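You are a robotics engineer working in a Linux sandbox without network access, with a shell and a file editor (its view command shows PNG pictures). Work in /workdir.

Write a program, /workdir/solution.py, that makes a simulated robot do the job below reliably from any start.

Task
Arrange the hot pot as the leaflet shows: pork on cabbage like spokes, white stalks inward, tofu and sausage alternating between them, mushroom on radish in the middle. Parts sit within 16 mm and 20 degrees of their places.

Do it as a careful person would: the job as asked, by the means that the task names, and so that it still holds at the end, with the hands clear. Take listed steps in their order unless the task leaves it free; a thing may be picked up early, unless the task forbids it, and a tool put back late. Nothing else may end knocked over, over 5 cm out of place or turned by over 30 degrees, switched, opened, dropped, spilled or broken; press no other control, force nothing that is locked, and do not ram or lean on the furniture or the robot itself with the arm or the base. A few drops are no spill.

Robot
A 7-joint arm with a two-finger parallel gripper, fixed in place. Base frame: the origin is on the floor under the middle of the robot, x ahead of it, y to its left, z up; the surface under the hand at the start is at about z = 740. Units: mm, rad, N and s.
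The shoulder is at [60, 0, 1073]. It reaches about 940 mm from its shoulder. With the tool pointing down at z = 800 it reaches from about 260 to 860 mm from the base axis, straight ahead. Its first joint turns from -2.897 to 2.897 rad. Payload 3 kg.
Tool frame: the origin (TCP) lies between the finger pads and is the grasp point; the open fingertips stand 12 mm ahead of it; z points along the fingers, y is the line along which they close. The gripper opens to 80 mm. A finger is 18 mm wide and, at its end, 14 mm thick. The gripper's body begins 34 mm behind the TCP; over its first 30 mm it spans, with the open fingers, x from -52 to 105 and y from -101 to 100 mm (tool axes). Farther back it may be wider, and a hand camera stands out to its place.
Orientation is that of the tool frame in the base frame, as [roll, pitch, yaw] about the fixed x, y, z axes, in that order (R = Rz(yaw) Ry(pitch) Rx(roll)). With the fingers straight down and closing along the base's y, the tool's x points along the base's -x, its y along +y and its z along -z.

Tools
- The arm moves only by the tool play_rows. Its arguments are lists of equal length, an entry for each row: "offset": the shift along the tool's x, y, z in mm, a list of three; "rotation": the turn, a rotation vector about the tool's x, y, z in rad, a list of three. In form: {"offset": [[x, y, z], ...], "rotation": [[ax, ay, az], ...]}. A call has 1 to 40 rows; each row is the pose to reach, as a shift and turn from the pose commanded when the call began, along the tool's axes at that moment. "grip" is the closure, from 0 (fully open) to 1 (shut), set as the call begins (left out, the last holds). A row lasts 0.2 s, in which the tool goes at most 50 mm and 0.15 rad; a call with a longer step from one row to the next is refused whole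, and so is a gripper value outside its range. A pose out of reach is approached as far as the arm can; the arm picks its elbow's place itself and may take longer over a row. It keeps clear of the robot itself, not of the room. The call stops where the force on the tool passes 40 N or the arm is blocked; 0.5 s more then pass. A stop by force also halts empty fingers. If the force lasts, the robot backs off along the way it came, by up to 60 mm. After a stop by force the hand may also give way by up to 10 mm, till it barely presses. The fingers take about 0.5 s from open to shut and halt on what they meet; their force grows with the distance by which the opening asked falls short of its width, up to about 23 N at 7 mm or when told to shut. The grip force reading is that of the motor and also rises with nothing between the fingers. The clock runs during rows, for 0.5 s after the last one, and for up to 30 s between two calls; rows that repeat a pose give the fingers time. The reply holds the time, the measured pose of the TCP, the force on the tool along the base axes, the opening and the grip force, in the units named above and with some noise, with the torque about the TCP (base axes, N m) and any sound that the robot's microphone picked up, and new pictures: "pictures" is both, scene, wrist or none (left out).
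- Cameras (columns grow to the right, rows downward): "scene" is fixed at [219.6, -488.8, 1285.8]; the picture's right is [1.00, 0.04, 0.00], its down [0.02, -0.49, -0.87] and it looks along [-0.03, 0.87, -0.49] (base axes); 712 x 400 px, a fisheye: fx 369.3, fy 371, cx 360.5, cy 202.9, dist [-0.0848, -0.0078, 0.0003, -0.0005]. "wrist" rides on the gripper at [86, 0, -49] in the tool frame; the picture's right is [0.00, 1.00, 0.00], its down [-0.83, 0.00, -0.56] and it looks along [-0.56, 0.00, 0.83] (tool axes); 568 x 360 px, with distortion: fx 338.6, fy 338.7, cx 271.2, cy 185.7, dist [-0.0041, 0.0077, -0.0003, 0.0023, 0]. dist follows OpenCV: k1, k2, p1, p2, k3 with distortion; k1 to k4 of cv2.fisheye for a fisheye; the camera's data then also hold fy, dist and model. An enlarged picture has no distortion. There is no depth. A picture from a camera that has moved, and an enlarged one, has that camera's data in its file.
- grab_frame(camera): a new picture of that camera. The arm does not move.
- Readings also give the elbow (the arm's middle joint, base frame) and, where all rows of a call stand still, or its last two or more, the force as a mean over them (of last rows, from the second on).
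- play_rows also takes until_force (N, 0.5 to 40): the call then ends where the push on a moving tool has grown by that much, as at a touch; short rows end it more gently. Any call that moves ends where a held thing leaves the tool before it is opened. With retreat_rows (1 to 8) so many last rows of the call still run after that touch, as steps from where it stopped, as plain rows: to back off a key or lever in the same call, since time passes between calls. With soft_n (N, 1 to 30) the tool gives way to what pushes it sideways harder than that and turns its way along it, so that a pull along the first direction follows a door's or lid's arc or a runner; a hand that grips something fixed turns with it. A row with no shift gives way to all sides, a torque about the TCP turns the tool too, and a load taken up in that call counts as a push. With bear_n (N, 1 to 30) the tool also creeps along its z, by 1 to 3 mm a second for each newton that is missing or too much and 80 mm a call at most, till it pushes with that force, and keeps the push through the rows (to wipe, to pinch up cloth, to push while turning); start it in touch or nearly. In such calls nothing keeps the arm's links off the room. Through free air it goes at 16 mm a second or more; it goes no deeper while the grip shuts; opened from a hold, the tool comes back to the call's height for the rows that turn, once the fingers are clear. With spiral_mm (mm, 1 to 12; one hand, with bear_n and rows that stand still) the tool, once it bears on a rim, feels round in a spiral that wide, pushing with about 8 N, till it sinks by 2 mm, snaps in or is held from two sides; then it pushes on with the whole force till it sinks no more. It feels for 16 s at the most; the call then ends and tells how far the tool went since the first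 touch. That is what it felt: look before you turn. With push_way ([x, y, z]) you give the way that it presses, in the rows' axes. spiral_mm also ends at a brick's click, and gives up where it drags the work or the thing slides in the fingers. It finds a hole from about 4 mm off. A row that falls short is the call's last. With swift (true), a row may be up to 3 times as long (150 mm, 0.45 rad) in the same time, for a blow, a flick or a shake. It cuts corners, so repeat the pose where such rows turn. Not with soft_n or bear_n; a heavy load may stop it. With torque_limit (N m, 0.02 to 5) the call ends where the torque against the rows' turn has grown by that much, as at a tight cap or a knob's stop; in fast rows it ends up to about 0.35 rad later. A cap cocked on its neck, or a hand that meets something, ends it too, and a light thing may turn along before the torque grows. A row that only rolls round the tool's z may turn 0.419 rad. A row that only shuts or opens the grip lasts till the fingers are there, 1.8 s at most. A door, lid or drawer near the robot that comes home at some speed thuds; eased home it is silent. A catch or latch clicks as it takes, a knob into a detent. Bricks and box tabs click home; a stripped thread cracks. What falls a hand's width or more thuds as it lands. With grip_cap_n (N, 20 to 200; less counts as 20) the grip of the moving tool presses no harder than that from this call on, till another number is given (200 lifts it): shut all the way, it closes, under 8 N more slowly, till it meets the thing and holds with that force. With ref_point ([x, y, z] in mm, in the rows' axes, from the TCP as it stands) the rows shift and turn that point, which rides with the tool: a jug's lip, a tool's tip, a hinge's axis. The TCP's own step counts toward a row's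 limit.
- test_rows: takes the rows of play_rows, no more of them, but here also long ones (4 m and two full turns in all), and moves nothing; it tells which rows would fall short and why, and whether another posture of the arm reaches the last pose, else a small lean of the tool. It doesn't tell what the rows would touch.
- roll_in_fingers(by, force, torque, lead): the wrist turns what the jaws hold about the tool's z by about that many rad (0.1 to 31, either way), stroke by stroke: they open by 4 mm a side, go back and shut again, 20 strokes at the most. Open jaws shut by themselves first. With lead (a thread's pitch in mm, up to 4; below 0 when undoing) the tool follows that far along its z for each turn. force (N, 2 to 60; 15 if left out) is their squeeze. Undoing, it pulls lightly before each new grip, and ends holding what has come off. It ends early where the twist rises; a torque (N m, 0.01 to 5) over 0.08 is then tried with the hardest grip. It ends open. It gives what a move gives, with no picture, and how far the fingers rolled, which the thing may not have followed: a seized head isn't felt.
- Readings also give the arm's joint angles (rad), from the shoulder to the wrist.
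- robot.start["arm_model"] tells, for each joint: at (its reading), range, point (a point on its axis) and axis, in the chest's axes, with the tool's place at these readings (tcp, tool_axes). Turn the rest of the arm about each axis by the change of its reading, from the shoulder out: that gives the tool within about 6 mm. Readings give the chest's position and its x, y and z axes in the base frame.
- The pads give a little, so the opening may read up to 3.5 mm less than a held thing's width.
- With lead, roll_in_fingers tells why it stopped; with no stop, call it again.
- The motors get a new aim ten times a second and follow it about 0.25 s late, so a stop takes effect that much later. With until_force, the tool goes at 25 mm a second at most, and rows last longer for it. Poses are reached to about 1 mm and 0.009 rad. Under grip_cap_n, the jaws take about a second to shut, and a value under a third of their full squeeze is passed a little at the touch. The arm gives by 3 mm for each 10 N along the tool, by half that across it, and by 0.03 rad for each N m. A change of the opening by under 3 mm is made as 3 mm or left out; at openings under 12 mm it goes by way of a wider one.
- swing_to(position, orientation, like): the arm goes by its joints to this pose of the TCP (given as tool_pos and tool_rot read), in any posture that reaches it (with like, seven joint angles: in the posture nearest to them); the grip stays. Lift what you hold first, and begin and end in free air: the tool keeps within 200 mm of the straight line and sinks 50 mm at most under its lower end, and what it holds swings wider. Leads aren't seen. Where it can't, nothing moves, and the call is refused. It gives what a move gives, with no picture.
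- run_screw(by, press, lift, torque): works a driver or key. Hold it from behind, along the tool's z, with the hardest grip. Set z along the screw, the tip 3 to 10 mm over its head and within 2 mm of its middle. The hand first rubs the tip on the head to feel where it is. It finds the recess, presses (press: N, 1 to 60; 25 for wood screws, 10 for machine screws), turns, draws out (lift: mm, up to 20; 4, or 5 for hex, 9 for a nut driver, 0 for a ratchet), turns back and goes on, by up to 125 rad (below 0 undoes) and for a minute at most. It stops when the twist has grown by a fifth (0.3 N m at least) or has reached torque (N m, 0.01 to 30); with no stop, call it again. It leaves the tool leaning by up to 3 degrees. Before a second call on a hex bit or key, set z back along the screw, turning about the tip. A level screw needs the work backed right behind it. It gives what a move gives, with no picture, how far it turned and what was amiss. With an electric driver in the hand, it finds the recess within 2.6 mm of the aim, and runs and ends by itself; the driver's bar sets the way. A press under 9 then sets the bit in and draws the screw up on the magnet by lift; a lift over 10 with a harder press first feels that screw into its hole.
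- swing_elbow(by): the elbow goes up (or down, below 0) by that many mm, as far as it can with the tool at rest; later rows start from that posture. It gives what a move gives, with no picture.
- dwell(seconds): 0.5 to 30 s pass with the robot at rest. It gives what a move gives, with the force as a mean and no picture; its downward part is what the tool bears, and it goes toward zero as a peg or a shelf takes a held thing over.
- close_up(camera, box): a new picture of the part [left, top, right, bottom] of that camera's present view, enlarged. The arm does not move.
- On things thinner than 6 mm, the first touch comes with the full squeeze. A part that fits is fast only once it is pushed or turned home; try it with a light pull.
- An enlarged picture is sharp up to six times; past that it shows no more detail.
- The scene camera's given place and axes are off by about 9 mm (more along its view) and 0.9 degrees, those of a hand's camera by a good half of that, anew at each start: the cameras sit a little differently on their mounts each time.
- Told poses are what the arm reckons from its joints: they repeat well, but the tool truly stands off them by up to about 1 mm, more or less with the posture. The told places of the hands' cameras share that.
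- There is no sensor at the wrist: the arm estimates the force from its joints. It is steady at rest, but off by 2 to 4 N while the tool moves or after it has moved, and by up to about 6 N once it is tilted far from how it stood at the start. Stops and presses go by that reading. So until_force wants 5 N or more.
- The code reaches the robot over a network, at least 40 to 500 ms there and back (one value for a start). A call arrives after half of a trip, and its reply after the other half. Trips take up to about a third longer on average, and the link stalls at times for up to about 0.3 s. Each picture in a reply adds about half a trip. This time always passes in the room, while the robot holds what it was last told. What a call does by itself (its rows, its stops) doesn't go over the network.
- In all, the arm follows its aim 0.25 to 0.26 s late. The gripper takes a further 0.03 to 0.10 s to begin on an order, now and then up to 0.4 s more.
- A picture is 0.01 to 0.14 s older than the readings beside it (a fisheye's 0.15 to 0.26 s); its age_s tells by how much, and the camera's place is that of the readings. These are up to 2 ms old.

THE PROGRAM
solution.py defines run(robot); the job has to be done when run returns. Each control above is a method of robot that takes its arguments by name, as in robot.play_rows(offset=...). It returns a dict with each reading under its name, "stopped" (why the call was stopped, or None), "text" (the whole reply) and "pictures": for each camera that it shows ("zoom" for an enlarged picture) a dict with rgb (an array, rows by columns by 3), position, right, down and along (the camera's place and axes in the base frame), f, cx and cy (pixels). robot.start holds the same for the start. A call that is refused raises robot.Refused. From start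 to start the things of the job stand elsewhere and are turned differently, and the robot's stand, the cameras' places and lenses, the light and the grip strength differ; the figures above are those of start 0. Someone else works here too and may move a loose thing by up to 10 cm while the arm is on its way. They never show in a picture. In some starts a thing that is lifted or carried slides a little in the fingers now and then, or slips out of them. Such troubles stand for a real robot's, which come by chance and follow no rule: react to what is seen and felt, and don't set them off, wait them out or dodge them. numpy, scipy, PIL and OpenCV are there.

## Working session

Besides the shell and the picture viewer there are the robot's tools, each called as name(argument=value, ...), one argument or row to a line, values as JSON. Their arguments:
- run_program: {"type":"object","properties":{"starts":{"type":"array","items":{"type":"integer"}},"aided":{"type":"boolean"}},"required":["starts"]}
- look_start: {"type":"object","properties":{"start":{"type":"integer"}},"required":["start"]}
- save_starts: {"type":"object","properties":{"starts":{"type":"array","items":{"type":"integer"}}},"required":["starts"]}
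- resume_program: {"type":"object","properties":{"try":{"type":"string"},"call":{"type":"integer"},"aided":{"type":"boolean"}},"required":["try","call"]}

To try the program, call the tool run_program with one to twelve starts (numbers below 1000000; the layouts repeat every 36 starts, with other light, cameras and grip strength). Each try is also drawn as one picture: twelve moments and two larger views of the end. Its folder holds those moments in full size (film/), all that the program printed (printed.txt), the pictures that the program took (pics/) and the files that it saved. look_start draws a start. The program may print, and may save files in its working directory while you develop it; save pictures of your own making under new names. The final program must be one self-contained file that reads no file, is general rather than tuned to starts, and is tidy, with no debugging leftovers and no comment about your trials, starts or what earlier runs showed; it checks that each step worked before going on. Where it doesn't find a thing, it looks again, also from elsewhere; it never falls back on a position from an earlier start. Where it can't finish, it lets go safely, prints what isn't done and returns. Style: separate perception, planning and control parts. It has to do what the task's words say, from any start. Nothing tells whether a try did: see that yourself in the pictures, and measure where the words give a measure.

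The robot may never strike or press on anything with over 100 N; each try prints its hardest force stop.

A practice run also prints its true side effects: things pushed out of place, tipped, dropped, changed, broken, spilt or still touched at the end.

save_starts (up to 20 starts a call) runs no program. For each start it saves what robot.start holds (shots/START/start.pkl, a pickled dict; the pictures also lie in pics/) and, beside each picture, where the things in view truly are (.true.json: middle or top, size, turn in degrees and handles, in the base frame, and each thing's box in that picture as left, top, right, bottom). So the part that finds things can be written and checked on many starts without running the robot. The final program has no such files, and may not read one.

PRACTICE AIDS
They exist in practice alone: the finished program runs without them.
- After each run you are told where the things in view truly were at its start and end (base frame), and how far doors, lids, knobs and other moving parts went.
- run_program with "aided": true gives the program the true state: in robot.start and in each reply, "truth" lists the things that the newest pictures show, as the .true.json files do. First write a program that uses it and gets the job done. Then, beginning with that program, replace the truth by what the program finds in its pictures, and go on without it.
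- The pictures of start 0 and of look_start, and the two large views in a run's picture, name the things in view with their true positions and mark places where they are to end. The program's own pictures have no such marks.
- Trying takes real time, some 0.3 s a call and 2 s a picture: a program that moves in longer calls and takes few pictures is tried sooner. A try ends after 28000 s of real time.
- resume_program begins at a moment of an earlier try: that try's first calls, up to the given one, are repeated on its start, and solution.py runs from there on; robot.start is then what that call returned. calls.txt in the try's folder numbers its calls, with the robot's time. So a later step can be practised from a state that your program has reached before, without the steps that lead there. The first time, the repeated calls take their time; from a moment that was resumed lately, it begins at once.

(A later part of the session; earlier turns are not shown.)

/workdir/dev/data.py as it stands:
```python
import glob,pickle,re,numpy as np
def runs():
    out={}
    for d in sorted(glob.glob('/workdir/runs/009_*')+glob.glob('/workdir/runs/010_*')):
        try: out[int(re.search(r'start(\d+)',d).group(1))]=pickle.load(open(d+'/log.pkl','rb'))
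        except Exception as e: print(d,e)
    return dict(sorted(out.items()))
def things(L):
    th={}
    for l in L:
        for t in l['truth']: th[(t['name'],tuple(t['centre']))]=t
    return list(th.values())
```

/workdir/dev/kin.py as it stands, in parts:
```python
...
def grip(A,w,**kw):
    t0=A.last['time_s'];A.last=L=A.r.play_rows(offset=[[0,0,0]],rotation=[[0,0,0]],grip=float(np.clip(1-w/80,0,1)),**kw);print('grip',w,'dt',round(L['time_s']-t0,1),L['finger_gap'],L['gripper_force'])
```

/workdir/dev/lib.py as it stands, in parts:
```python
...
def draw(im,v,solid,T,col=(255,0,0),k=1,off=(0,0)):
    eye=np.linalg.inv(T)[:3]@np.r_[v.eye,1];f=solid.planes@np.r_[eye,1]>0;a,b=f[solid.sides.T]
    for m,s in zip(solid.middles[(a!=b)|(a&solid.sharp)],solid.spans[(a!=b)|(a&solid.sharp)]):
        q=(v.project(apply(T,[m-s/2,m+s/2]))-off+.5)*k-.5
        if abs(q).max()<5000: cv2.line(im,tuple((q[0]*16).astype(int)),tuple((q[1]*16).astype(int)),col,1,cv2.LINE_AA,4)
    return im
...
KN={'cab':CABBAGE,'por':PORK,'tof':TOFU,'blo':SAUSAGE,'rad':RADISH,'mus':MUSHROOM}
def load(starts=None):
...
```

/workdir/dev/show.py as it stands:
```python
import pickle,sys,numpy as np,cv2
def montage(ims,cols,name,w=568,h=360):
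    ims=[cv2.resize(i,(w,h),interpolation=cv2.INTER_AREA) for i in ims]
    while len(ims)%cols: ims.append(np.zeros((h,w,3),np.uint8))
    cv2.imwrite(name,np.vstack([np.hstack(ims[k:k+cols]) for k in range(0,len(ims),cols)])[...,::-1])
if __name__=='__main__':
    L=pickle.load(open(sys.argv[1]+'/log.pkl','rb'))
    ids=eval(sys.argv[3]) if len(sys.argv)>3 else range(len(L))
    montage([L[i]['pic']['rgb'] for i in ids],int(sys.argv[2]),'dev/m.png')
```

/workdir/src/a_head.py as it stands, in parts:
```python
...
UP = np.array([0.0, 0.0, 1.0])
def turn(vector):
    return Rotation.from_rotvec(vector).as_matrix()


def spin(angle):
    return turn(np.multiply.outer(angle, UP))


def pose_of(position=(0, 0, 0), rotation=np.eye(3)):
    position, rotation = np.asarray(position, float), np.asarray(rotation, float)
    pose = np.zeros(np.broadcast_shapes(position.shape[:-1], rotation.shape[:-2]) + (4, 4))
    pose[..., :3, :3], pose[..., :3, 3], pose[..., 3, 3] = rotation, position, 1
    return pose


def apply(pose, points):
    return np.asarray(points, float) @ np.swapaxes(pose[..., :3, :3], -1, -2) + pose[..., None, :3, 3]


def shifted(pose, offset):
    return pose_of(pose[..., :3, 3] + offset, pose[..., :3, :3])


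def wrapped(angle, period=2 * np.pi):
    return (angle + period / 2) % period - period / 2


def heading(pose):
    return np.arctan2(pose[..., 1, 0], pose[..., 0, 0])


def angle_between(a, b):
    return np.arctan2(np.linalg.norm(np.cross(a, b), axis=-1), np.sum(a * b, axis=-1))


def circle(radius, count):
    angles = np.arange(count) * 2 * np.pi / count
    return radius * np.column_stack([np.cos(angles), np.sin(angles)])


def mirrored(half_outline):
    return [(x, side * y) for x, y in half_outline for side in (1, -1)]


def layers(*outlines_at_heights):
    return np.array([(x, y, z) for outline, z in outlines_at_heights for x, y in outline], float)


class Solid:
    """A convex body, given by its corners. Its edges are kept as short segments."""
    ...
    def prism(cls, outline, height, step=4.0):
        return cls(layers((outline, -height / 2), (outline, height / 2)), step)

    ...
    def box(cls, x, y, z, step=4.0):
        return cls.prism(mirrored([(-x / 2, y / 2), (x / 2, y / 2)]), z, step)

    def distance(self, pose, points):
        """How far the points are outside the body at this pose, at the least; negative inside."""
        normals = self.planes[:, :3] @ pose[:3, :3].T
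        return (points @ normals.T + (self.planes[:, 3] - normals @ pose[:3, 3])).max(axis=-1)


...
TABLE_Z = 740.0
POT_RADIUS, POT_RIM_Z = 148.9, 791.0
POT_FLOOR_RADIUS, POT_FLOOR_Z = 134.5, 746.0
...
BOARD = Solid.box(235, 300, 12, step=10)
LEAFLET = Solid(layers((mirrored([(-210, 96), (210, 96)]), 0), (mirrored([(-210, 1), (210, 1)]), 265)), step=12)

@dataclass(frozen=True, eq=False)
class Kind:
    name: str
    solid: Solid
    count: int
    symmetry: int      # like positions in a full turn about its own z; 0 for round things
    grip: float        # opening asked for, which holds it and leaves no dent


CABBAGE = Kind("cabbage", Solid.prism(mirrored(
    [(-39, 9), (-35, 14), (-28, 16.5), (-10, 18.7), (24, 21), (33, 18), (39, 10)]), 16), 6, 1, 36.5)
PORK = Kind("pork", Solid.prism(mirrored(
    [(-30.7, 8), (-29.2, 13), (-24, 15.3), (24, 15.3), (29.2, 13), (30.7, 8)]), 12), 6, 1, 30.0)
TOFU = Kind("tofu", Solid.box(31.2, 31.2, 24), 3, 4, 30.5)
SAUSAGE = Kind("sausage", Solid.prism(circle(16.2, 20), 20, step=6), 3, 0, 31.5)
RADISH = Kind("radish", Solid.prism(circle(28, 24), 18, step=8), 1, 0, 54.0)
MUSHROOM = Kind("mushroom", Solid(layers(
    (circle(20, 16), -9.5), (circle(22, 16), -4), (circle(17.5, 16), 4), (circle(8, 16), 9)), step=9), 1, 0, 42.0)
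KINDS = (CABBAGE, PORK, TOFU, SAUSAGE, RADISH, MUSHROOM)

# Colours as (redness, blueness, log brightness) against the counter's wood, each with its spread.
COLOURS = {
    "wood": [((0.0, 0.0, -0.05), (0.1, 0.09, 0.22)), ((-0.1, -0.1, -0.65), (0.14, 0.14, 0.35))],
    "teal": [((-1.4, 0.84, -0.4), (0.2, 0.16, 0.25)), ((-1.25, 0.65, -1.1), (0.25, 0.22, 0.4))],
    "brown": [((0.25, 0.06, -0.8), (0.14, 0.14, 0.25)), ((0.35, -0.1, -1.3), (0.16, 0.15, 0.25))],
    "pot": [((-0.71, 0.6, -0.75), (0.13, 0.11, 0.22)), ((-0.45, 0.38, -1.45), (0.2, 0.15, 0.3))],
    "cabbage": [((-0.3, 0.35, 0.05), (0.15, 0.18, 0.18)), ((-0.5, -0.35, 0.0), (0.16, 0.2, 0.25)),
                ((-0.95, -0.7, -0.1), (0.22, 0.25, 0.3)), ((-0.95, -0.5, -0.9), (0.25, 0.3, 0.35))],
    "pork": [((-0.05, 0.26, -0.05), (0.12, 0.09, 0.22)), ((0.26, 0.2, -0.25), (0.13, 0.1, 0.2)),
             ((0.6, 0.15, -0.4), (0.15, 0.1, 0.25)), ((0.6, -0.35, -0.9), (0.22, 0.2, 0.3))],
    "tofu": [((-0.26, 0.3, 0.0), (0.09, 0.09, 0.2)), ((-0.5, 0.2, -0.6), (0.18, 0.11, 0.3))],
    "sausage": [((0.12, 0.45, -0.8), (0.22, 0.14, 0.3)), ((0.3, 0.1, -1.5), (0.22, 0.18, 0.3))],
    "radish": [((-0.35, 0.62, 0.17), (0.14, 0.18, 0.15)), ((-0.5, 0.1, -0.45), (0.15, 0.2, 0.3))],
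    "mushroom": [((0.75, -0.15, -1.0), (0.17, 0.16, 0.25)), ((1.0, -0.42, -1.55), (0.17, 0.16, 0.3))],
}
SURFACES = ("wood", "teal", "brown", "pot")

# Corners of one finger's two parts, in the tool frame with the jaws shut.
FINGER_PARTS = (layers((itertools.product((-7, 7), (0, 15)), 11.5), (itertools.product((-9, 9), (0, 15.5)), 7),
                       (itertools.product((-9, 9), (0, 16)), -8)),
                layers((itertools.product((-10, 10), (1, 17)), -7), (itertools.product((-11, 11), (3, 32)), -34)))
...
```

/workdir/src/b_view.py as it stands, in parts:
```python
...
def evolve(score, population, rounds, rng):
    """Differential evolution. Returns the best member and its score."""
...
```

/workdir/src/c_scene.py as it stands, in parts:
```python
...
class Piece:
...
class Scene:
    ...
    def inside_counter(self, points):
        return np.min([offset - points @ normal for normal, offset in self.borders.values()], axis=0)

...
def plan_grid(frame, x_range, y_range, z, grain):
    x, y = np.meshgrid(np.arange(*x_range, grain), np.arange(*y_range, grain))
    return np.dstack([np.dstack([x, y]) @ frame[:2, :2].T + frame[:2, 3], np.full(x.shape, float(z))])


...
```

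```bash
cd /workdir; python3 - <<'E'
import re
s=open('src/a_head.py').read()
s=s.replace('''def angle_between(a, b):''','''def unit(vectors):
    return vectors / np.maximum(np.linalg.norm(vectors, axis=-1, keepdims=True), 1e-9)


def apart(a, b):
    """The distance between two points, seen from above."""
    return np.linalg.norm(a[..., :2] - b[..., :2], axis=-1)


def angle_between(a, b):''')
s=s.replace('''def mirrored(half_outline):''','''def rectangle(left, right, half_width, step):
    corners = np.array([(left, -half_width), (right, -half_width), (right, half_width), (left, half_width)], float)
    return np.vstack([np.linspace(a, b, int(np.ceil(apart(a, b) / step)), endpoint=False)
                      for a, b in zip(corners, np.roll(corners, -1, axis=0))])


def mirrored(half_outline):''')
a=s.index('@dataclass(frozen=True, eq=False)\nclass Kind');b=s.index('# Colours as')
s=s[:a]+'''@dataclass(frozen=True, eq=False)
class Kind:
    name: str
    solid: Solid
    count: int
    symmetry: int      # like positions in a full turn about its own z; 0 for round things
    grips: tuple       # openings that hold it gently: across it and, where the jaws span that, along it
    least: float       # the least quality of a fit that is believed


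CABBAGE = Kind("cabbage", Solid.prism(mirrored(
    [(-39, 9), (-35, 14), (-28, 16.5), (-10, 18.7), (24, 21), (33, 18), (39, 10)]), 16), 6, 1, (36.5,), 0.55)
PORK = Kind("pork", Solid.prism(mirrored(
    [(-30.7, 8), (-29.2, 13), (-24, 15.3), (24, 15.3), (29.2, 13), (30.7, 8)]), 12), 6, 1, (30.5, 56.5), 0.5)
TOFU = Kind("tofu", Solid.box(31.2, 31.2, 24), 3, 4, (30.5, 30.5), 0.55)
SAUSAGE = Kind("sausage", Solid.prism(circle(16.2, 20), 20, step=6), 3, 0, (31.5,), 0.45)
RADISH = Kind("radish", Solid.prism(circle(28, 24), 18, step=8), 1, 0, (54.0,), 0.52)
MUSHROOM = Kind("mushroom", Solid(layers(
    (circle(20, 16), -9.5), (circle(22, 16), -4), (circle(17.5, 16), 4), (circle(8, 16), 9)), step=9),
    1, 0, (41.5,), 0.33)
KINDS = (CABBAGE, PORK, RADISH, MUSHROOM, TOFU, SAUSAGE)


@dataclass(frozen=True, eq=False)
class Place:
    """Where the leaflet wants a piece: so far from the pot's middle, so many degrees from a handle."""
    kind: Kind
    radius: float
    degrees: float
    base: "Place" = None

    def pose(self, pot):
        floor = POT_FLOOR_Z - TABLE_Z + (self.base.kind.solid.size[2] if self.base else 0)
        return (pot @ pose_of(rotation=spin(np.radians(self.degrees)))
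                @ pose_of((self.radius, 0, floor + self.kind.solid.size[2] / 2)))

    def __str__(self):
        return f"{self.kind.name} at {self.degrees} degrees" if self.radius else f"{self.kind.name} in the middle"


MIDDLE = Place(RADISH, 0, 0)
SPOKES = [Place(CABBAGE, 87, degrees) for degrees in range(0, 360, 60)]
PLACES = [MIDDLE, *SPOKES,
          *[Place(SAUSAGE, 105, degrees) for degrees in (90, 210, 330)],
          *[Place(TOFU, 105, degrees) for degrees in (30, 150, 270)],
          Place(MUSHROOM, 0, 0, MIDDLE), *[Place(PORK, 83, spoke.degrees, spoke) for spoke in SPOKES]]

'''+s[b:]
s=s.rstrip('\n')+'''
# Points on one finger, on its pad and on the rest of the hand and wrist, for keeping them clear of things.
FINGER = layers(*[([(x * wide, y * thick) for x, y in mirrored([(0, 1), (0.5, 1), (1, 1), (1, 0.5), (1, 0), (0, 0)])
                    for x, y in [(x * np.copysign(1, y), abs(y))]], z)
                  for z, wide, thick in [(12, 8, 14), (8, 9, 15), (3, 9, 15), (-2, 9, 15), (-7, 9, 15),
                                         (-12, 10, 19), (-17, 10, 22), (-23, 11, 26), (-29, 11, 28)]])
PAD = np.array([(x, 0, z) for x in np.linspace(-7, 7, 5) for z in np.linspace(-6, 11, 12)])
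HAND = layers((rectangle(-20, 20, 101, 6), -34), (rectangle(-25, 25, 101, 30), -70), (rectangle(-25, 25, 101, 30), -112),
              (rectangle(75, 110, 24, 8), -50), (rectangle(25, 112, 24, 25), -90),
              (rectangle(-52, -30, 16, 8), -43), (rectangle(-52, -30, 16, 32), -87),
              (circle(88, 8), -130), (circle(55, 8), -190), (circle(55, 8), -250))
CAMERA_PLACE, CAMERA_SLANT = np.array([86.0, 0.0, -49.0]), 0.596
SHOULDER = np.array([60.0, 0.0, 1073.0])
WRIST_BACK, WRIST_OFFSET, WRIST_MIDDLE = 207.0, 88.0, np.pi / 4
'''
s=s.replace('''FINGER = layers(*[([(x * wide, y * thick) for x, y in mirrored([(0, 1), (0.5, 1), (1, 1), (1, 0.5), (1, 0), (0, 0)])
                    for x, y in [(x * np.copysign(1, y), abs(y))]], z)
''','''FINGER = layers(*[((rectangle(-1, 1, 1, 0.7) + (0, 1)) * (wide, thick / 2), z)
''')
open('src/a_head.py','w').write(s)
E
cat > src/e_plan.py <<'E'


# ======================================================================================================
# Planning
# ======================================================================================================

DOWN = np.diag([-1.0, 1.0, -1.0])
CARRY_Z = 835.0
LEAST_CLEARANCE = 1.2
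RELEASE_MARGIN = 2.5


def azimuth(points):
    return np.arctan2(points[..., 1] - SHOULDER[1], points[..., 0] - SHOULDER[0])


def lean_of(hands):
    """The turn that takes a hand from pointing straight down to where it points."""
    back = -hands[..., :3, 2]
    return unit(np.cross(UP, back)) * angle_between(UP, back)[..., None]


def twist_of(hands):
    """About how far the last joint stands from the middle of its range."""
    level = turn(-lean_of(hands)) @ hands[..., :3, :3] @ DOWN
    return wrapped(heading(level) - azimuth(hands[..., :3, 3]) - WRIST_MIDDLE)


def strain(hands):
    """What these poses cost the arm: stretching, folding, twisting and leaning."""
    axis = hands[..., :3, 2]
    flange = hands[..., :3, 3] - WRIST_BACK * axis - SHOULDER
    outward = unit(np.cross(axis, np.cross(flange * (1, 1, 0), axis)))
    reach = np.linalg.norm(flange - WRIST_OFFSET * outward, axis=-1)
    twist, lean = abs(twist_of(hands)), angle_between(axis, -UP)
    cost = (np.maximum(reach - 675, 0) / 14) ** 2 + (np.maximum(250 - reach, 0) / 16) ** 2
    cost = cost + (np.maximum(twist - 2.1, 0) / 0.16) ** 2 + (lean / 0.4) ** 2
    return cost + 1e3 * ((reach > 715) | (twist > 2.7) | (lean > 1.0))


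def discomfort(clearance):
    return (np.maximum(8 - clearance, 0) / 2) ** 2


def trail(waypoints, step, angle):
    """Poses along straight lines through the waypoints. The hand turns the way that its last joint can."""
    poses = []
    for ends in map(np.array, zip(waypoints, waypoints[1:])):
        yaws = twist_of(ends) + azimuth(ends[:, :3, 3]) + WRIST_MIDDLE
        first, last = np.column_stack([ends[:, :3, 3], yaws, lean_of(ends)])
        change = abs(last - first)
        count = max(np.linalg.norm(change[:3]) / step, (change[3] + np.linalg.norm(change[4:])) / angle)
        values = np.linspace(first, last, int(count) + 2)[1:]
        poses.append(pose_of(values[:, :3], turn(values[:, 4:]) @ spin(values[:, 3]) @ DOWN))
    return np.concatenate(poses)


def raised(pose, z, way=UP):
    return shifted(pose, way * np.maximum(z - pose[..., 2, 3:], 0) / way[..., 2:])


def viewpoint(point, distance, yaw, slant):
    """The pose of the hand whose camera looks at a point, so far off the vertical."""
    rotation = spin(yaw) @ turn([0, CAMERA_SLANT - slant, 0]) @ DOWN
    sight = np.array([-np.sin(CAMERA_SLANT), 0, np.cos(CAMERA_SLANT)])
    return pose_of(point - rotation @ (CAMERA_PLACE + distance * sight), rotation)


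def hand_points(gap):
    finger = FINGER + (0, gap / 2, 0)
    return np.vstack([finger, finger * (1, -1, 1), HAND])


def misplacement(piece, pose):
    """By how many mm and by what angle a piece is off a pose."""
    symmetry = piece.kind.symmetry
    yaw = abs(wrapped(heading(piece.pose) - heading(pose), 2 * np.pi / symmetry)) if symmetry else 0
    return np.linalg.norm(piece.centre - pose[:3, 3]), np.hypot(yaw, piece.tilt)


@dataclass
class Goal:
    """The poses that a piece may be laid down in, and by how many mm and what tilt it may miss them."""
    poses: np.ndarray
    play: float
    tilt: float


@dataclass
class Move:
    """How a piece is taken and laid down. The grasp is the hand's pose in the piece's frame."""
    grasp: np.ndarray
    grip: float
    opening: float
    release: float
    hover: np.ndarray
    pick: np.ndarray
    aim: np.ndarray = None
    put: np.ndarray = None


class Grasps:
    """All the ways to take a piece that are worth a thought, as arrays, with what each costs in itself."""

    def __init__(self, piece):
        kind, solid = piece.kind, piece.kind.solid
        slope = UP @ piece.pose[:3, :3]
        yaws = (np.arange(0, 4, 2 // len(kind.grips)) * np.pi / 2 if kind.symmetry
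                else np.arctan2(slope[1], slope[0]) + np.arange(12) * np.pi / 6)
        grid = np.array(list(itertools.product(
            yaws, np.radians(np.arange(-75, 76, 15)), np.radians([0, -8, 8, -16, 16]),
            (0, -0.5, 0.5, -1, 1) if kind.symmetry == 1 else (0, -1, 1), (0.5, 3, 5, 7.5, 10.5))))
        yaw, lean, roll, along, height = grid.T
        lengthwise = (abs(np.sin(yaw)) > 0.5) & (len(kind.grips) > 1)
        self.width = np.where(lengthwise, solid.size[0], solid.size[1]) + 1.5
        self.grip = np.where(lengthwise, kind.grips[-1], kind.grips[0])
        along = along * np.where((kind.symmetry == 1) & ~lengthwise, 18, 4)
        height = height - solid.size[2] / 2 + 9.5 * np.cos(lean) + 8 * abs(np.sin(lean))
        frames = pose_of(rotation=spin(yaw))
        hands = (pose_of(np.column_stack([along, 0 * along, height]),
                         turn(np.outer(roll, (1, 0, 0))) @ turn(np.outer(lean, (0, 1, 0))) @ DOWN) @ pose_of((0, 0, -2.5)))
        self.hands = frames @ hands
        across = frames[:, :3, 1] @ piece.pose[:3, :3].T
        self.way = unit(UP - across * across[:, 2:])
        cover = np.ones(len(grid))
        for side in np.multiply.outer((-0.5, 0.5), self.width):
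            pad = apply(hands, PAD) + (hands[:, :3, 1] * side[:, None])[:, None]
            pad[..., 1] = 0.8 * side[:, None]
            cover = np.minimum(cover, (solid.distance(np.eye(4), apply(frames, pad)) < 0).mean(axis=1))
        self.cost = (0.5 / (cover + 0.01) ** 2 + (along / 10) ** 2 + (roll / 0.11) ** 2 + (lean / 0.6) ** 2
                     + 1e3 * ((cover < 0.2) | (self.way[:, 2] < 0.6)))
        alike = len(grid) // (kind.symmetry or len(yaws))
        self.family = np.arange(len(grid)) % alike


class Planner:
    """Chooses viewpoints, routes, grasps and the way to lay a piece down, so that the hand stays clear."""

    def __init__(self, scene):
        self.scene = scene
        self.rng = np.random.default_rng(0)

    def clearance(self, hands, points, pieces, horizon=10):
        return self.scene.distance(apply(hands, points), pieces, horizon=horizon).min(axis=-1)

    def room(self, hands, points, pieces):
        """The clearance to the sides: being just above what a piece lies on is no lack of room."""
        return self.clearance(shifted(hands, 4 * UP), points, pieces)

    def routes(self, start, goal, points, pieces):
        """Clear routes between two poses, the shortest first."""
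        enough = self.clearance(np.array([start, goal]), points, pieces, 15).min() - 1
        halfway = trail([start, goal], 20, 0.1)
        halfway = halfway[len(halfway) // 2]
        over_pot = pose_of([*self.scene.pot[:2, 3], halfway[2, 3]],
                           spin(azimuth(self.scene.pot[:3, 3]) - azimuth(halfway[:3, 3])) @ halfway[:3, :3])
        for z, detour in itertools.product((0, 890, 980, 1080), ([], [over_pot])):
            route = [raised(pose, z) for pose in (start, *detour, goal)][z == 0:] + [goal] * (z > 0)
            if self.clearance(trail([start, *route], 12, 0.1), points, pieces, 15).min() >= enough:
                yield route

    def viewpoints(self, point, distance, start, earlier, subject=None):
        """Poses from which to look at a point, best first: unhindered, near at hand and unlike the earlier views."""
        options = np.array(list(itertools.product((1, 1.25, 1.5), np.arange(20) * np.pi / 10, (0.3, 0.55, 0.8, 1.0))))
        hands = np.array([viewpoint(point, distance * far, yaw, slant) for far, yaw, slant in options])
        sights = unit(apply(hands, CAMERA_PLACE[None])[:, 0] - point)
        ring = point + np.column_stack([circle(18, 8), np.zeros(8)])
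        if subject is not None:
            ring = apply(subject.pose, subject.kind.solid.top[::6])
        rays = ring[:, None] + np.multiply.outer(sights, np.arange(12, 90, 4.0)).transpose(0, 2, 1)[:, None]
        others = [piece for piece in self.scene.pieces if piece is not subject]
        hidden = (self.scene.distance(rays, others, horizon=4).min(axis=2) < 3).mean(axis=1)
        cost = (strain(hands) + 12 * hidden + 6 * (options[:, 0] - 1) + ((options[:, 2] - 0.5) / 0.25) ** 2
                + 0.8 * abs(twist_of(hands) - twist_of(start)) + 0.3 * twist_of(hands) ** 2
                + 1e3 * (self.clearance(hands, hand_points(80), self.scene.pieces, 30) < 22))
        for view in earlier:
            cost += (np.maximum(0.75 - angle_between(sights, view.eye - point), 0) / 0.14) ** 2
        return [hands[k] for k in np.argsort(cost) if cost[k] < 1e3]

    def goal_at(self, place):
        count = place.kind.symmetry or 12
        return Goal(place.pose(self.scene.pot) @ pose_of(rotation=spin(np.arange(count) * 2 * np.pi / count)), 7.5, 0.2)

    def goal_aside(self, piece):
        """A free, level spot within easy reach, on a board if there is one, with any heading."""
        others = [other for other in self.scene.pieces if other is not piece]
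        spots = plan_grid(self.scene.pot, (-480, 481), (-160, 161), 0, 16).reshape(-1, 3)
        spots = np.vstack([spots + UP * z for z in (TABLE_Z, TABLE_Z + BOARD.size[2])])
        rings = np.array([(*xy, 0) for share in (0.1, 0.55, 1) for xy in circle(share * (piece.kind.solid.radius + 12), 12)])
        level = (self.scene.distance(spots[:, None] + rings - UP, horizon=4) < 0).all(axis=1)
        level &= (self.scene.distance(spots[:, None] + rings + 3 * UP, others, horizon=4) > 2).all(axis=1)
        room = np.min([apart(spots, other.centre) - other.kind.solid.radius for other in others]
                      + [apart(spots, self.scene.pot[:3, 3]) - POT_RADIUS - 50, self.scene.inside_counter(spots),
                         LEAFLET.distance(self.scene.leaflet, spots) - 60], axis=0) - piece.kind.solid.radius
        cost = ((np.maximum(45 - room, 0) / 10) ** 2 + ((apart(spots, SHOULDER) - 530) / 110) ** 4
                + 3 * (spots[:, 2] == TABLE_Z) + apart(spots, piece.centre) / 200
                + 20 * (apart(spots, piece.centre) < 40) + 1e3 * ~level)
        spot = spots[cost.argmin()] + UP * piece.kind.solid.size[2] / 2
        return Goal(pose_of(spot, spin(np.arange(12) * np.pi / 6)), 10, 0.5)

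    def laid(self, solid, aims, changes):
        """The poses of a piece held just above its aims, changed by (x, y, yaw, tilt, tilt)."""
        rotations = turn(changes[:, [3, 4, 2]] * (1, 1, 0)) @ spin(changes[:, 2]) @ aims[..., :3, :3]
        lift = 1 - solid.size[2] / 2 - (rotations[:, 2] @ solid.corners.T).min(axis=1)
        return pose_of(aims[..., :3, 3] + np.column_stack([changes[:, :2], lift]), rotations)

    def put_cost(self, kind, grasp, release, goal, aims, changes, others):
        poses = self.laid(kind.solid, aims, changes)
        hands, points = poses @ grasp, hand_points(release)
        shift, tilt = np.linalg.norm(changes[:, :2], axis=1), np.linalg.norm(changes[:, 3:], axis=1)
        cost = strain(hands) + strain(raised(hands, CARRY_Z)) + 1e3 * ((shift > goal.play) | (tilt > goal.tilt + 1e-6))
        cost += 3 * (shift / goal.play) ** 2 + 6 * (tilt / goal.tilt) ** 2 + (changes[:, 2] / 0.05) ** 2 * (kind.symmetry > 0)
        sane = cost < 1e3
        if sane.any():
            cost[sane] += discomfort(self.room(hands[sane], points, others))
            cost[sane] += 10 * np.maximum(2.5 - self.clearance(hands[sane], points[::2], others), 0)
            cost[sane] += discomfort(self.room(shifted(poses[sane], 3 * UP), kind.solid.middles, others)) / 2
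        return cost

    def rough_put(self, kind, grasp, release, goal, others):
        """The cost, aim and changes of the best among a few ways to lay down a piece that is held like this."""
        lean = lean_of(goal.poses @ grasp)
        inward = unit(self.scene.pot[:2, 3] - goal.poses[:, :2, 3]) * 0.7 * goal.play
        righting = -unit(lean[:, :2]) * np.minimum(np.linalg.norm(lean, axis=1), 0.8 * goal.tilt)[:, None]
        none = np.zeros((len(lean), 1))
        changes = np.vstack([np.hstack([inward * shift, none, righting * right])
                             for shift, right in ((0, 0), (1, 0), (0, 1))])
        aims = np.tile(goal.poses, (3, 1, 1))
        costs = self.put_cost(kind, grasp, release, goal, aims, changes, others)
        return costs.min(), aims[costs.argmin()], changes[costs.argmin()]

    def fine_put(self, kind, grasp, release, goal, aim, changes, others):
        """The best pose of the hand for laying a piece down at an aim, or None if there is no clear one."""
        population = changes + self.rng.normal(size=(20, 5)) * (2, 2, 0.05, 0.05, 0.05)
        population[0] = changes
        best, score = evolve(lambda x: -self.put_cost(kind, grasp, release, goal, aim, x, others), population, 14, self.rng)
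        pose = self.laid(kind.solid, aim, best[None])[0]
        path = trail([raised(pose @ grasp, CARRY_Z), pose @ grasp], 4, 0.1)
        clear = min(self.clearance(path, hand_points(release), others).min(),
                    self.clearance(path @ np.linalg.inv(grasp), kind.solid.middles, others).min() + 1)
        return pose @ grasp if clear >= LEAST_CLEARANCE and score > -1e3 else None

    def picks(self, piece, grasps, chosen, others):
        """For the chosen grasps: what taking the piece costs, and the best opening to come with."""
        hands = piece.pose @ grasps.hands[chosen]
        costs, openings = np.full(len(chosen), np.inf), np.zeros(len(chosen))
        for width, margin in itertools.product(np.unique(grasps.width[chosen]), (7, 3.5)):
            points = hand_points(width + 2 * margin)
            some = np.nonzero((grasps.width[chosen] == width) & (costs > discomfort(margin)))[0]
            if len(some):
                cost = discomfort(margin) + discomfort(self.room(hands[some], points, others))
                cost[self.clearance(hands[some], points, others + [piece]) < LEAST_CLEARANCE + 0.5] = np.inf
                openings[some[cost < costs[some]]] = width + 2 * margin
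                costs[some] = np.minimum(costs[some], cost)
        return costs, openings

    def moves(self, piece, goal):
        """Clear ways to take a piece to a goal, about the best first."""
        kind, others = piece.kind, [other for other in self.scene.pieces if other is not piece]
        grasps = Grasps(piece)
        picks = piece.pose @ grasps.hands
        hovers = raised(picks, CARRY_Z, grasps.way)
        costs = grasps.cost + strain(picks) + strain(hovers)
        hopes = costs + np.min([2 * strain(aim @ grasps.hands).clip(max=12) for aim in goal.poses], axis=0)
        order = np.argsort(hopes)[:min((hopes < 1e3).sum(), 4800)]
        for batch in (order[k:k + 800] for k in range(0, len(order), 800)):
            extras, openings = self.picks(piece, grasps, batch, others)
            puts, options = {}, []
            for k, extra, opening in sorted(zip(batch, extras, openings), key=lambda o: hopes[o[0]] + o[1]):
                if np.isfinite(extra) and (grasps.family[k] in puts or len(puts) < 60):
                    release = grasps.width[k] + 2 * RELEASE_MARGIN
                    if grasps.family[k] not in puts:
                        puts[grasps.family[k]] = self.rough_put(kind, grasps.hands[k], release, goal, others)[0]
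                    options.append((costs[k] + extra + puts[grasps.family[k]], puts[grasps.family[k]], k, opening, release))
            for _, _, k, opening, release in sorted(option for option in options if option[1] < 60)[:40]:
                path = trail([hovers[k], picks[k]], 4, 0.1)
                if min(self.clearance(path, hand_points(opening), others + [piece]).min(),
                       self.clearance(path, hand_points(grasps.width[k]), others).min()) >= LEAST_CLEARANCE:
                    yield Move(grasps.hands[k], grasps.grip[k], opening, release, hovers[k], picks[k])

    def finish(self, kind, move, goal, others):
        """Works out where the hand lets go in this move. Tells whether there is a clear way."""
        _, move.aim, changes = self.rough_put(kind, move.grasp, move.release, goal, others)
        move.put = self.fine_put(kind, move.grasp, move.release, goal, move.aim, changes, others)
        return move.put is not None
E
cat > dev/p1.py <<'E'
from lib import *
from multiprocessing import Pool
FO=pickle.load(open('dev/found.pkl','rb'));K={k.name:k for k in KINDS}
def scene(s,L,S):
    ps=[Piece(K[n],T,q) for n,T,q in FO[s] if q>K[n].least and S.inside_counter(T[:3,3])>3];S.pieces=ps
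    for p in ps:
        c=[t for t in things(L) if KN.get(t['name'][:3]) is p.kind and np.linalg.norm(p.centre-t['centre'])<20]
        if c and c[0]['tilt']<3: p.pose=pose_of(c[0]['centre'],spin(np.radians(c[0]['yaw'])))
        elif c: p.pose[:3,3]=c[0]['centre']
    return ps
def job(s0):
  for s,L,V,P,S in load([s0]):
    ps=scene(s,L,S);PL=Planner(S);done=[];out=[];t0=time.time()
    for place in PLACES:
        c=[p for p in ps if p.kind is place.kind and p not in done]
        if not c: continue
        p=min(c,key=lambda p:apart(p.centre,S.pot[:3,3]));done.append(p)
        for stage in(0,1,0):
            goal=PL.goal_aside(p) if stage else PL.goal_at(place);oth=[q for q in ps if q is not p];t1=time.time()
            m=next((m for m in itertools.islice(PL.moves(p,goal),12) if PL.finish(p.kind,m,goal,oth)),None)
            if m is None: out.append(f'  {place} stage{stage} NONE tilt {np.degrees(p.tilt):.0f} r {apart(p.centre,SHOULDER):.0f} {time.time()-t1:.1f}s');continue
            T=m.put@np.linalg.inv(m.grasp);d=np.degrees
            if VERB or stage or d(np.linalg.norm(lean_of(m.pick)))>25:
              out.append(f'  {place} st{stage} tilt {d(p.tilt):.0f} r {apart(p.centre,SHOULDER):.0f} | g {m.grasp[:3,3].round(0)} grip {m.grip} op {m.opening:.0f} lean {d(np.linalg.norm(lean_of(m.pick))):.0f} room {PL.room(m.pick,hand_points(m.opening),oth):.1f} tw {twist_of(m.pick):.1f} | lean {d(np.linalg.norm(lean_of(m.put))):.0f} off {apart(T[:3,3],m.aim[:3,3]):.1f} tilt {d(angle_between(T[:3,2],UP)):.0f} room {PL.room(m.put,hand_points(m.release),oth):.1f} tw {twist_of(m.put):.1f} {time.time()-t1:.1f}s')
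            p.pose=pose_of([*T[:2,3],m.aim[2,3]],spin(heading(T)))
            if not stage: break
        else: p.pose=place.pose(S.pot)
    return f'{s} n={len(ps)} {time.time()-t0:.0f}s\n'+'\n'.join(out)
ST=eval(sys.argv[1]) if len(sys.argv)>1 else list(FO);VERB=len(ST)<3
if __name__=='__main__':
  with Pool(2) as pool:
    for o in pool.imap(job,ST): print(o,flush=True)
E
export OMP_NUM_THREADS=1 OPENBLAS_NUM_THREADS=1; python3 dev/p1.py "[1]"; python3 -c "
import pickle,glob
print({tuple(round(x) for x in pickle.load(open(f,'rb'))['chest position']) for f in glob.glob('shots/*/start.pkl')})"
```

```text
1 n=20 16s
  radish in the middle st0 tilt 0 r 699 | g [0. 0. 6.] grip 54.0 op 72 lean 0 room 8.0 tw -2.0 | lean 0 off 0.0 tilt 0 room 8.0 tw -1.1 1.2s
  cabbage at 0 degrees st0 tilt 0 r 600 | g [0. 0. 7.] grip 36.5 op 58 lean 0 room 7.0 tw -0.1 | lean 0 off 0.0 tilt 0 room 8.0 tw -2.2 0.5s
  cabbage at 60 degrees st0 tilt 21 r 447 | g [ 9. -0.  9.] grip 36.5 op 58 lean 21 room 7.5 tw 0.9 | lean 0 off 0.0 tilt 0 room 10.0 tw 1.9 0.5s
  cabbage at 120 degrees st0 tilt 0 r 542 | g [0. 0. 7.] grip 36.5 op 58 lean 0 room 7.0 tw -1.5 | lean 0 off 0.0 tilt 0 room 8.0 tw -0.3 0.6s
  cabbage at 180 degrees st0 tilt 0 r 627 | g [0. 0. 7.] grip 36.5 op 58 lean 0 room 7.0 tw -1.4 | lean 0 off 0.0 tilt 0 room 8.0 tw 0.6 0.6s
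  cabbage at 240 degrees st0 tilt 3 r 550 | g [0. 0. 9.] grip 36.5 op 58 lean 3 room 8.2 tw 0.5 | lean 0 off 0.0 tilt 0 room 10.0 tw 1.7 0.5s
  cabbage at 300 degrees st0 tilt 14 r 748 | g [-9.  0.  7.] grip 36.5 op 58 lean 14 room 8.2 tw -2.4 | lean 0 off 0.0 tilt 0 room 8.0 tw -0.2 0.4s
  sausage at 90 degrees st0 tilt 42 r 703 | g [ 3.  4. 14.] grip 31.5 op 48 lean 27 room 7.3 tw 1.6 | lean 14 off 4.7 tilt 2 room 5.4 tw -1.9 1.6s
  sausage at 210 degrees st0 tilt 0 r 779 | g [-0.  0.  9.] grip 31.5 op 48 lean 8 room 5.1 tw -2.0 | lean 9 off 7.0 tilt 1 room 6.5 tw -0.4 1.3s
  sausage at 330 degrees st0 tilt 43 r 782 | g [ 1.  5. 12.] grip 31.5 op 48 lean 14 room 7.1 tw -0.6 | lean 29 off 5.6 tilt 3 room 6.1 tw -1.0 1.3s
  tofu at 30 degrees st0 tilt 0 r 586 | g [ 0.  0. 10.] grip 30.5 op 47 lean 8 room 9.4 tw -1.0 | lean 9 off 5.9 tilt 1 room 6.7 tw -0.1 1.0s
  tofu at 150 degrees st0 tilt 0 r 640 | g [-0.  0. 10.] grip 30.5 op 47 lean 8 room 7.8 tw -0.1 | lean 9 off 5.9 tilt 1 room 6.7 tw 1.7 0.9s
  tofu at 270 degrees st0 tilt 36 r 747 | g [ 0.  5. 13.] grip 30.5 op 47 lean 6 room 10.0 tw -1.3 | lean 24 off 2.0 tilt 7 room 5.4 tw -0.8 0.7s
  mushroom in the middle st0 tilt 3 r 741 | g [0. 0. 6.] grip 41.5 op 60 lean 3 room 6.8 tw -1.4 | lean 0 off 0.0 tilt 0 room 8.2 tw -2.0 1.2s
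  pork at 0 degrees st0 tilt 0 r 438 | g [0. 0. 9.] grip 56.5 op 77 lean 0 room 7.0 tw 1.0 | lean 0 off 0.4 tilt 0 room 7.7 tw -0.6 0.7s
  pork at 60 degrees st0 tilt 0 r 586 | g [0. 0. 9.] grip 56.5 op 77 lean 0 room 7.0 tw 1.5 | lean 0 off 0.5 tilt 0 room 7.8 tw 0.3 0.6s
  pork at 120 degrees st0 tilt 0 r 498 | g [0. 0. 9.] grip 56.5 op 77 lean 0 room 7.0 tw -0.8 | lean 0 off 0.5 tilt 0 room 7.9 tw -1.9 0.7s
  pork at 180 degrees st0 tilt 0 r 644 | g [0. 0. 9.] grip 56.5 op 77 lean 0 room 7.0 tw -1.8 | lean 0 off 0.4 tilt 0 room 7.7 tw -0.9 0.5s
  pork at 240 degrees st0 tilt 22 r 657 | g [-19.   0.  11.] grip 30.5 op 46 lean 10 room 6.9 tw -1.7 | lean 14 off 0.3 tilt 1 room 8.0 tw 1.8 0.6s
  pork at 300 degrees st0 tilt 7 r 575 | g [0. 0. 9.] grip 56.5 op 77 lean 7 room 10.0 tw -2.0 | lean 0 off 0.5 tilt 0 room 7.8 tw -1.7 0.5s
{(0, 0, 1073)}
```

```bash
cd /workdir; export OMP_NUM_THREADS=1 OPENBLAS_NUM_THREADS=1; python3 dev/p1.py | sed 's/ degrees//' | cut -c1-170
```

```text
1 n=20 17s
  sausage at 90 st0 tilt 42 r 703 | g [ 3.  4. 14.] grip 31.5 op 48 lean 27 room 7.3 tw 1.6 | lean 14 off 4.7 tilt 2 room 5.4 tw -1.9 1.4s
2 n=20 16s
  sausage at 330 st0 tilt 5 r 855 | g [-4.  4. 12.] grip 31.5 op 48 lean 35 room 8.1 tw 2.1 | lean 28 off 5.8 tilt 3 room 6.1 tw 1.8 1.2s
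3 n=20 18s
  sausage at 90 stage0 NONE tilt 82 r 667 1.2s
  sausage at 90 st1 tilt 82 r 667 | g [0. 2. 3.] grip 31.5 op 48 lean 22 room 9.3 tw -0.2 | lean 38 off 0.4 tilt 22 room 8.0 tw 0.8 1.2s
  tofu at 270 stage0 NONE tilt 86 r 616 0.3s
  tofu at 270 stage1 NONE tilt 86 r 616 0.4s
  tofu at 270 stage0 NONE tilt 86 r 616 0.2s
5 n=20 17s

6 n=20 17s
  cabbage at 0 st0 tilt 0 r 278 | g [-10.   0.   9.] grip 36.5 op 58 lean 30 room 7.0 tw -2.2 | lean 28 off 0.5 tilt 2 room 9.5 tw 1.5 0.7s
  sausage at 330 st0 tilt 0 r 848 | g [ 3.  5. 15.] grip 31.5 op 48 lean 30 room 10.0 tw 2.2 | lean 24 off 1.6 tilt 6 room 5.0 tw -2.0 1.5s
  tofu at 270 st0 tilt 90 r 843 | g [-0. -6. 13.] grip 30.5 op 47 lean 45 room 7.0 tw 1.9 | lean 34 off 3.1 tilt 11 room 5.4 tw -0.1 0.4s
7 n=20 17s
  sausage at 210 st0 tilt 0 r 885 | g [-2.  0. 12.] grip 31.5 op 48 lean 45 room 7.3 tw 2.1 | lean 39 off 7.1 tilt 6 room 4.2 tw -1.9 1.0s
  sausage at 330 st0 tilt 0 r 870 | g [ 2.  5. 12.] grip 31.5 op 48 lean 31 room 6.3 tw 1.8 | lean 29 off 5.4 tilt 3 room 6.0 tw -0.8 1.5s
12 n=20 17s

13 n=20 18s
  cabbage at 300 stage0 NONE tilt 13 r 464 0.2s
  cabbage at 300 st1 tilt 13 r 464 | g [0. 0. 9.] grip 36.5 op 58 lean 13 room 8.6 tw 0.3 | lean 0 off 0.0 tilt 0 room 10.0 tw -2.1 0.5s
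14 n=20 17s

15 n=20 18s
  pork at 240 stage0 NONE tilt 22 r 849 0.7s
  pork at 240 st1 tilt 22 r 849 | g [0. 6. 9.] grip 56.5 op 77 lean 23 room 7.5 tw -0.5 | lean 30 off 0.3 tilt 15 room 10.0 tw 1.7 0.4s
16 n=19 14s
  cabbage at 60 st0 tilt 0 r 216 | g [10.  0.  9.] grip 36.5 op 58 lean 30 room 7.0 tw -1.2 | lean 23 off 0.4 tilt 7 room 7.1 tw -0.8 0.7s
17 n=20 18s

18 n=19 16s
  cabbage at 300 stage0 NONE tilt 0 r 571 0.2s
  cabbage at 300 st1 tilt 0 r 571 | g [0. 0. 7.] grip 36.5 op 58 lean 0 room 7.0 tw 0.2 | lean 0 off 0.0 tilt 0 room 8.0 tw -1.9 0.7s
19 n=20 17s
  sausage at 210 stage0 NONE tilt 84 r 791 0.3s
  sausage at 210 stage1 NONE tilt 84 r 791 0.5s
  sausage at 210 stage0 NONE tilt 84 r 791 0.4s
  pork at 240 stage0 NONE tilt 31 r 808 0.1s
  pork at 240 st1 tilt 31 r 808 | g [-0. -6. 11.] grip 56.5 op 77 lean 14 room 7.4 tw -0.3 | lean 29 off 0.1 tilt 16 room 10.0 tw -1.4 0.2s
20 n=20 16s
  radish in the middle st0 tilt 1 r 856 | g [ 3.  4. 10.] grip 54.0 op 72 lean 31 room 7.7 tw 2.3 | lean 28 off 0.1 tilt 2 room 10.0 tw -0.2 0.8s
  cabbage at 300 stage0 NONE tilt 15 r 660 0.2s
  cabbage at 300 st1 tilt 15 r 660 | g [0. 0. 9.] grip 36.5 op 58 lean 15 room 8.6 tw -0.4 | lean 0 off 0.0 tilt 0 room 10.0 tw -1.8 0.5s
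  sausage at 210 st0 tilt 0 r 830 | g [ 0.  5. 15.] grip 31.5 op 48 lean 30 room 10.0 tw 1.7 | lean 26 off 3.9 tilt 4 room 5.2 tw 1.2 1.5s
21 n=20 15s
```

```bash
cd /workdir; export OMP_NUM_THREADS=1 OPENBLAS_NUM_THREADS=1; cat > dev/p2.py <<'E'
from p1 import *
ims=[]
for s,L,V,P,S in load([3,6,19]):
    ps=scene(s,L,S);PL=Planner(S)
    for p in ps:
        if p.tilt<1: continue
        I=np.linalg.inv(S.pot);print(s,p.kind.name,(I@p.pose)[:3].round(2).tolist(),[ (np.linalg.inv(b)@p.pose)[:2,3].round() for b in S.boards][1])
        i=[i for i,l in enumerate(L) if l['tag']=='near' and np.linalg.norm(l['thing']['centre']-p.centre)<10]
        for j in i: ims.append(draw(V[j].rgb.copy(),V[j],p.kind.solid,p.pose))
        for flip in (0,1):
            q=Piece(p.kind,p.pose@pose_of(rotation=turn([0,np.pi*flip,0])));oth=[o for o in ps if o is not p and o.kind not in(CABBAGE,)]
            g=Grasps(q);picks=q.pose@g.hands;c=g.cost+strain(picks);ch=np.nonzero(c<1e3)[0];e,o=PL.picks(q,g,ch,oth)
            rel=np.degrees(angle_between(-g.hands[ch,:3,2],UP));print('  flip',flip,len(ch),{int(a):int((np.isfinite(e)&(abs(rel-a)<7)).sum()) for a in(30,45,60,75)})
montage(ims,3,'dev/m.png',426,270)
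E
python3 dev/p2.py
```

```text
3 tofu [[0.06, -0.07, 1.0, 481.36], [1.0, -0.06, -0.06, -155.65], [0.06, 1.0, 0.06, 16.0]] [ 146. -148.]
  flip 0 450 {30: 0, 45: 0, 60: 0, 75: 50}
  flip 1 450 {30: 0, 45: 0, 60: 29, 75: 90}
3 sausage [[-1.0, 0.1, -0.01, 277.63], [-0.02, -0.13, 0.99, 166.26], [0.1, 0.99, 0.13, 16.83]] [-56. 175.]
  flip 0 562 {30: 0, 45: 21, 60: 55, 75: 72}
  flip 1 612 {30: 0, 45: 0, 60: 3, 75: 20}
6 tofu [[-0.07, -0.0, -1.0, 477.58], [1.0, -0.04, -0.07, 48.01], [-0.04, -1.0, 0.0, 16.0]] [147.  58.]
  flip 0 304 {30: 0, 45: 8, 60: 42, 75: 0}
  flip 1 0 {30: 0, 45: 0, 60: 0, 75: 0}
19 sausage [[0.91, -0.38, -0.14, 365.06], [0.17, 0.04, 0.98, 150.6], [-0.37, -0.92, 0.11, 16.0]] [ 33. 175.]
  flip 0 81 {30: 0, 45: 0, 60: 0, 75: 0}
  flip 1 463 {30: 0, 45: 0, 60: 0, 75: 18}
```

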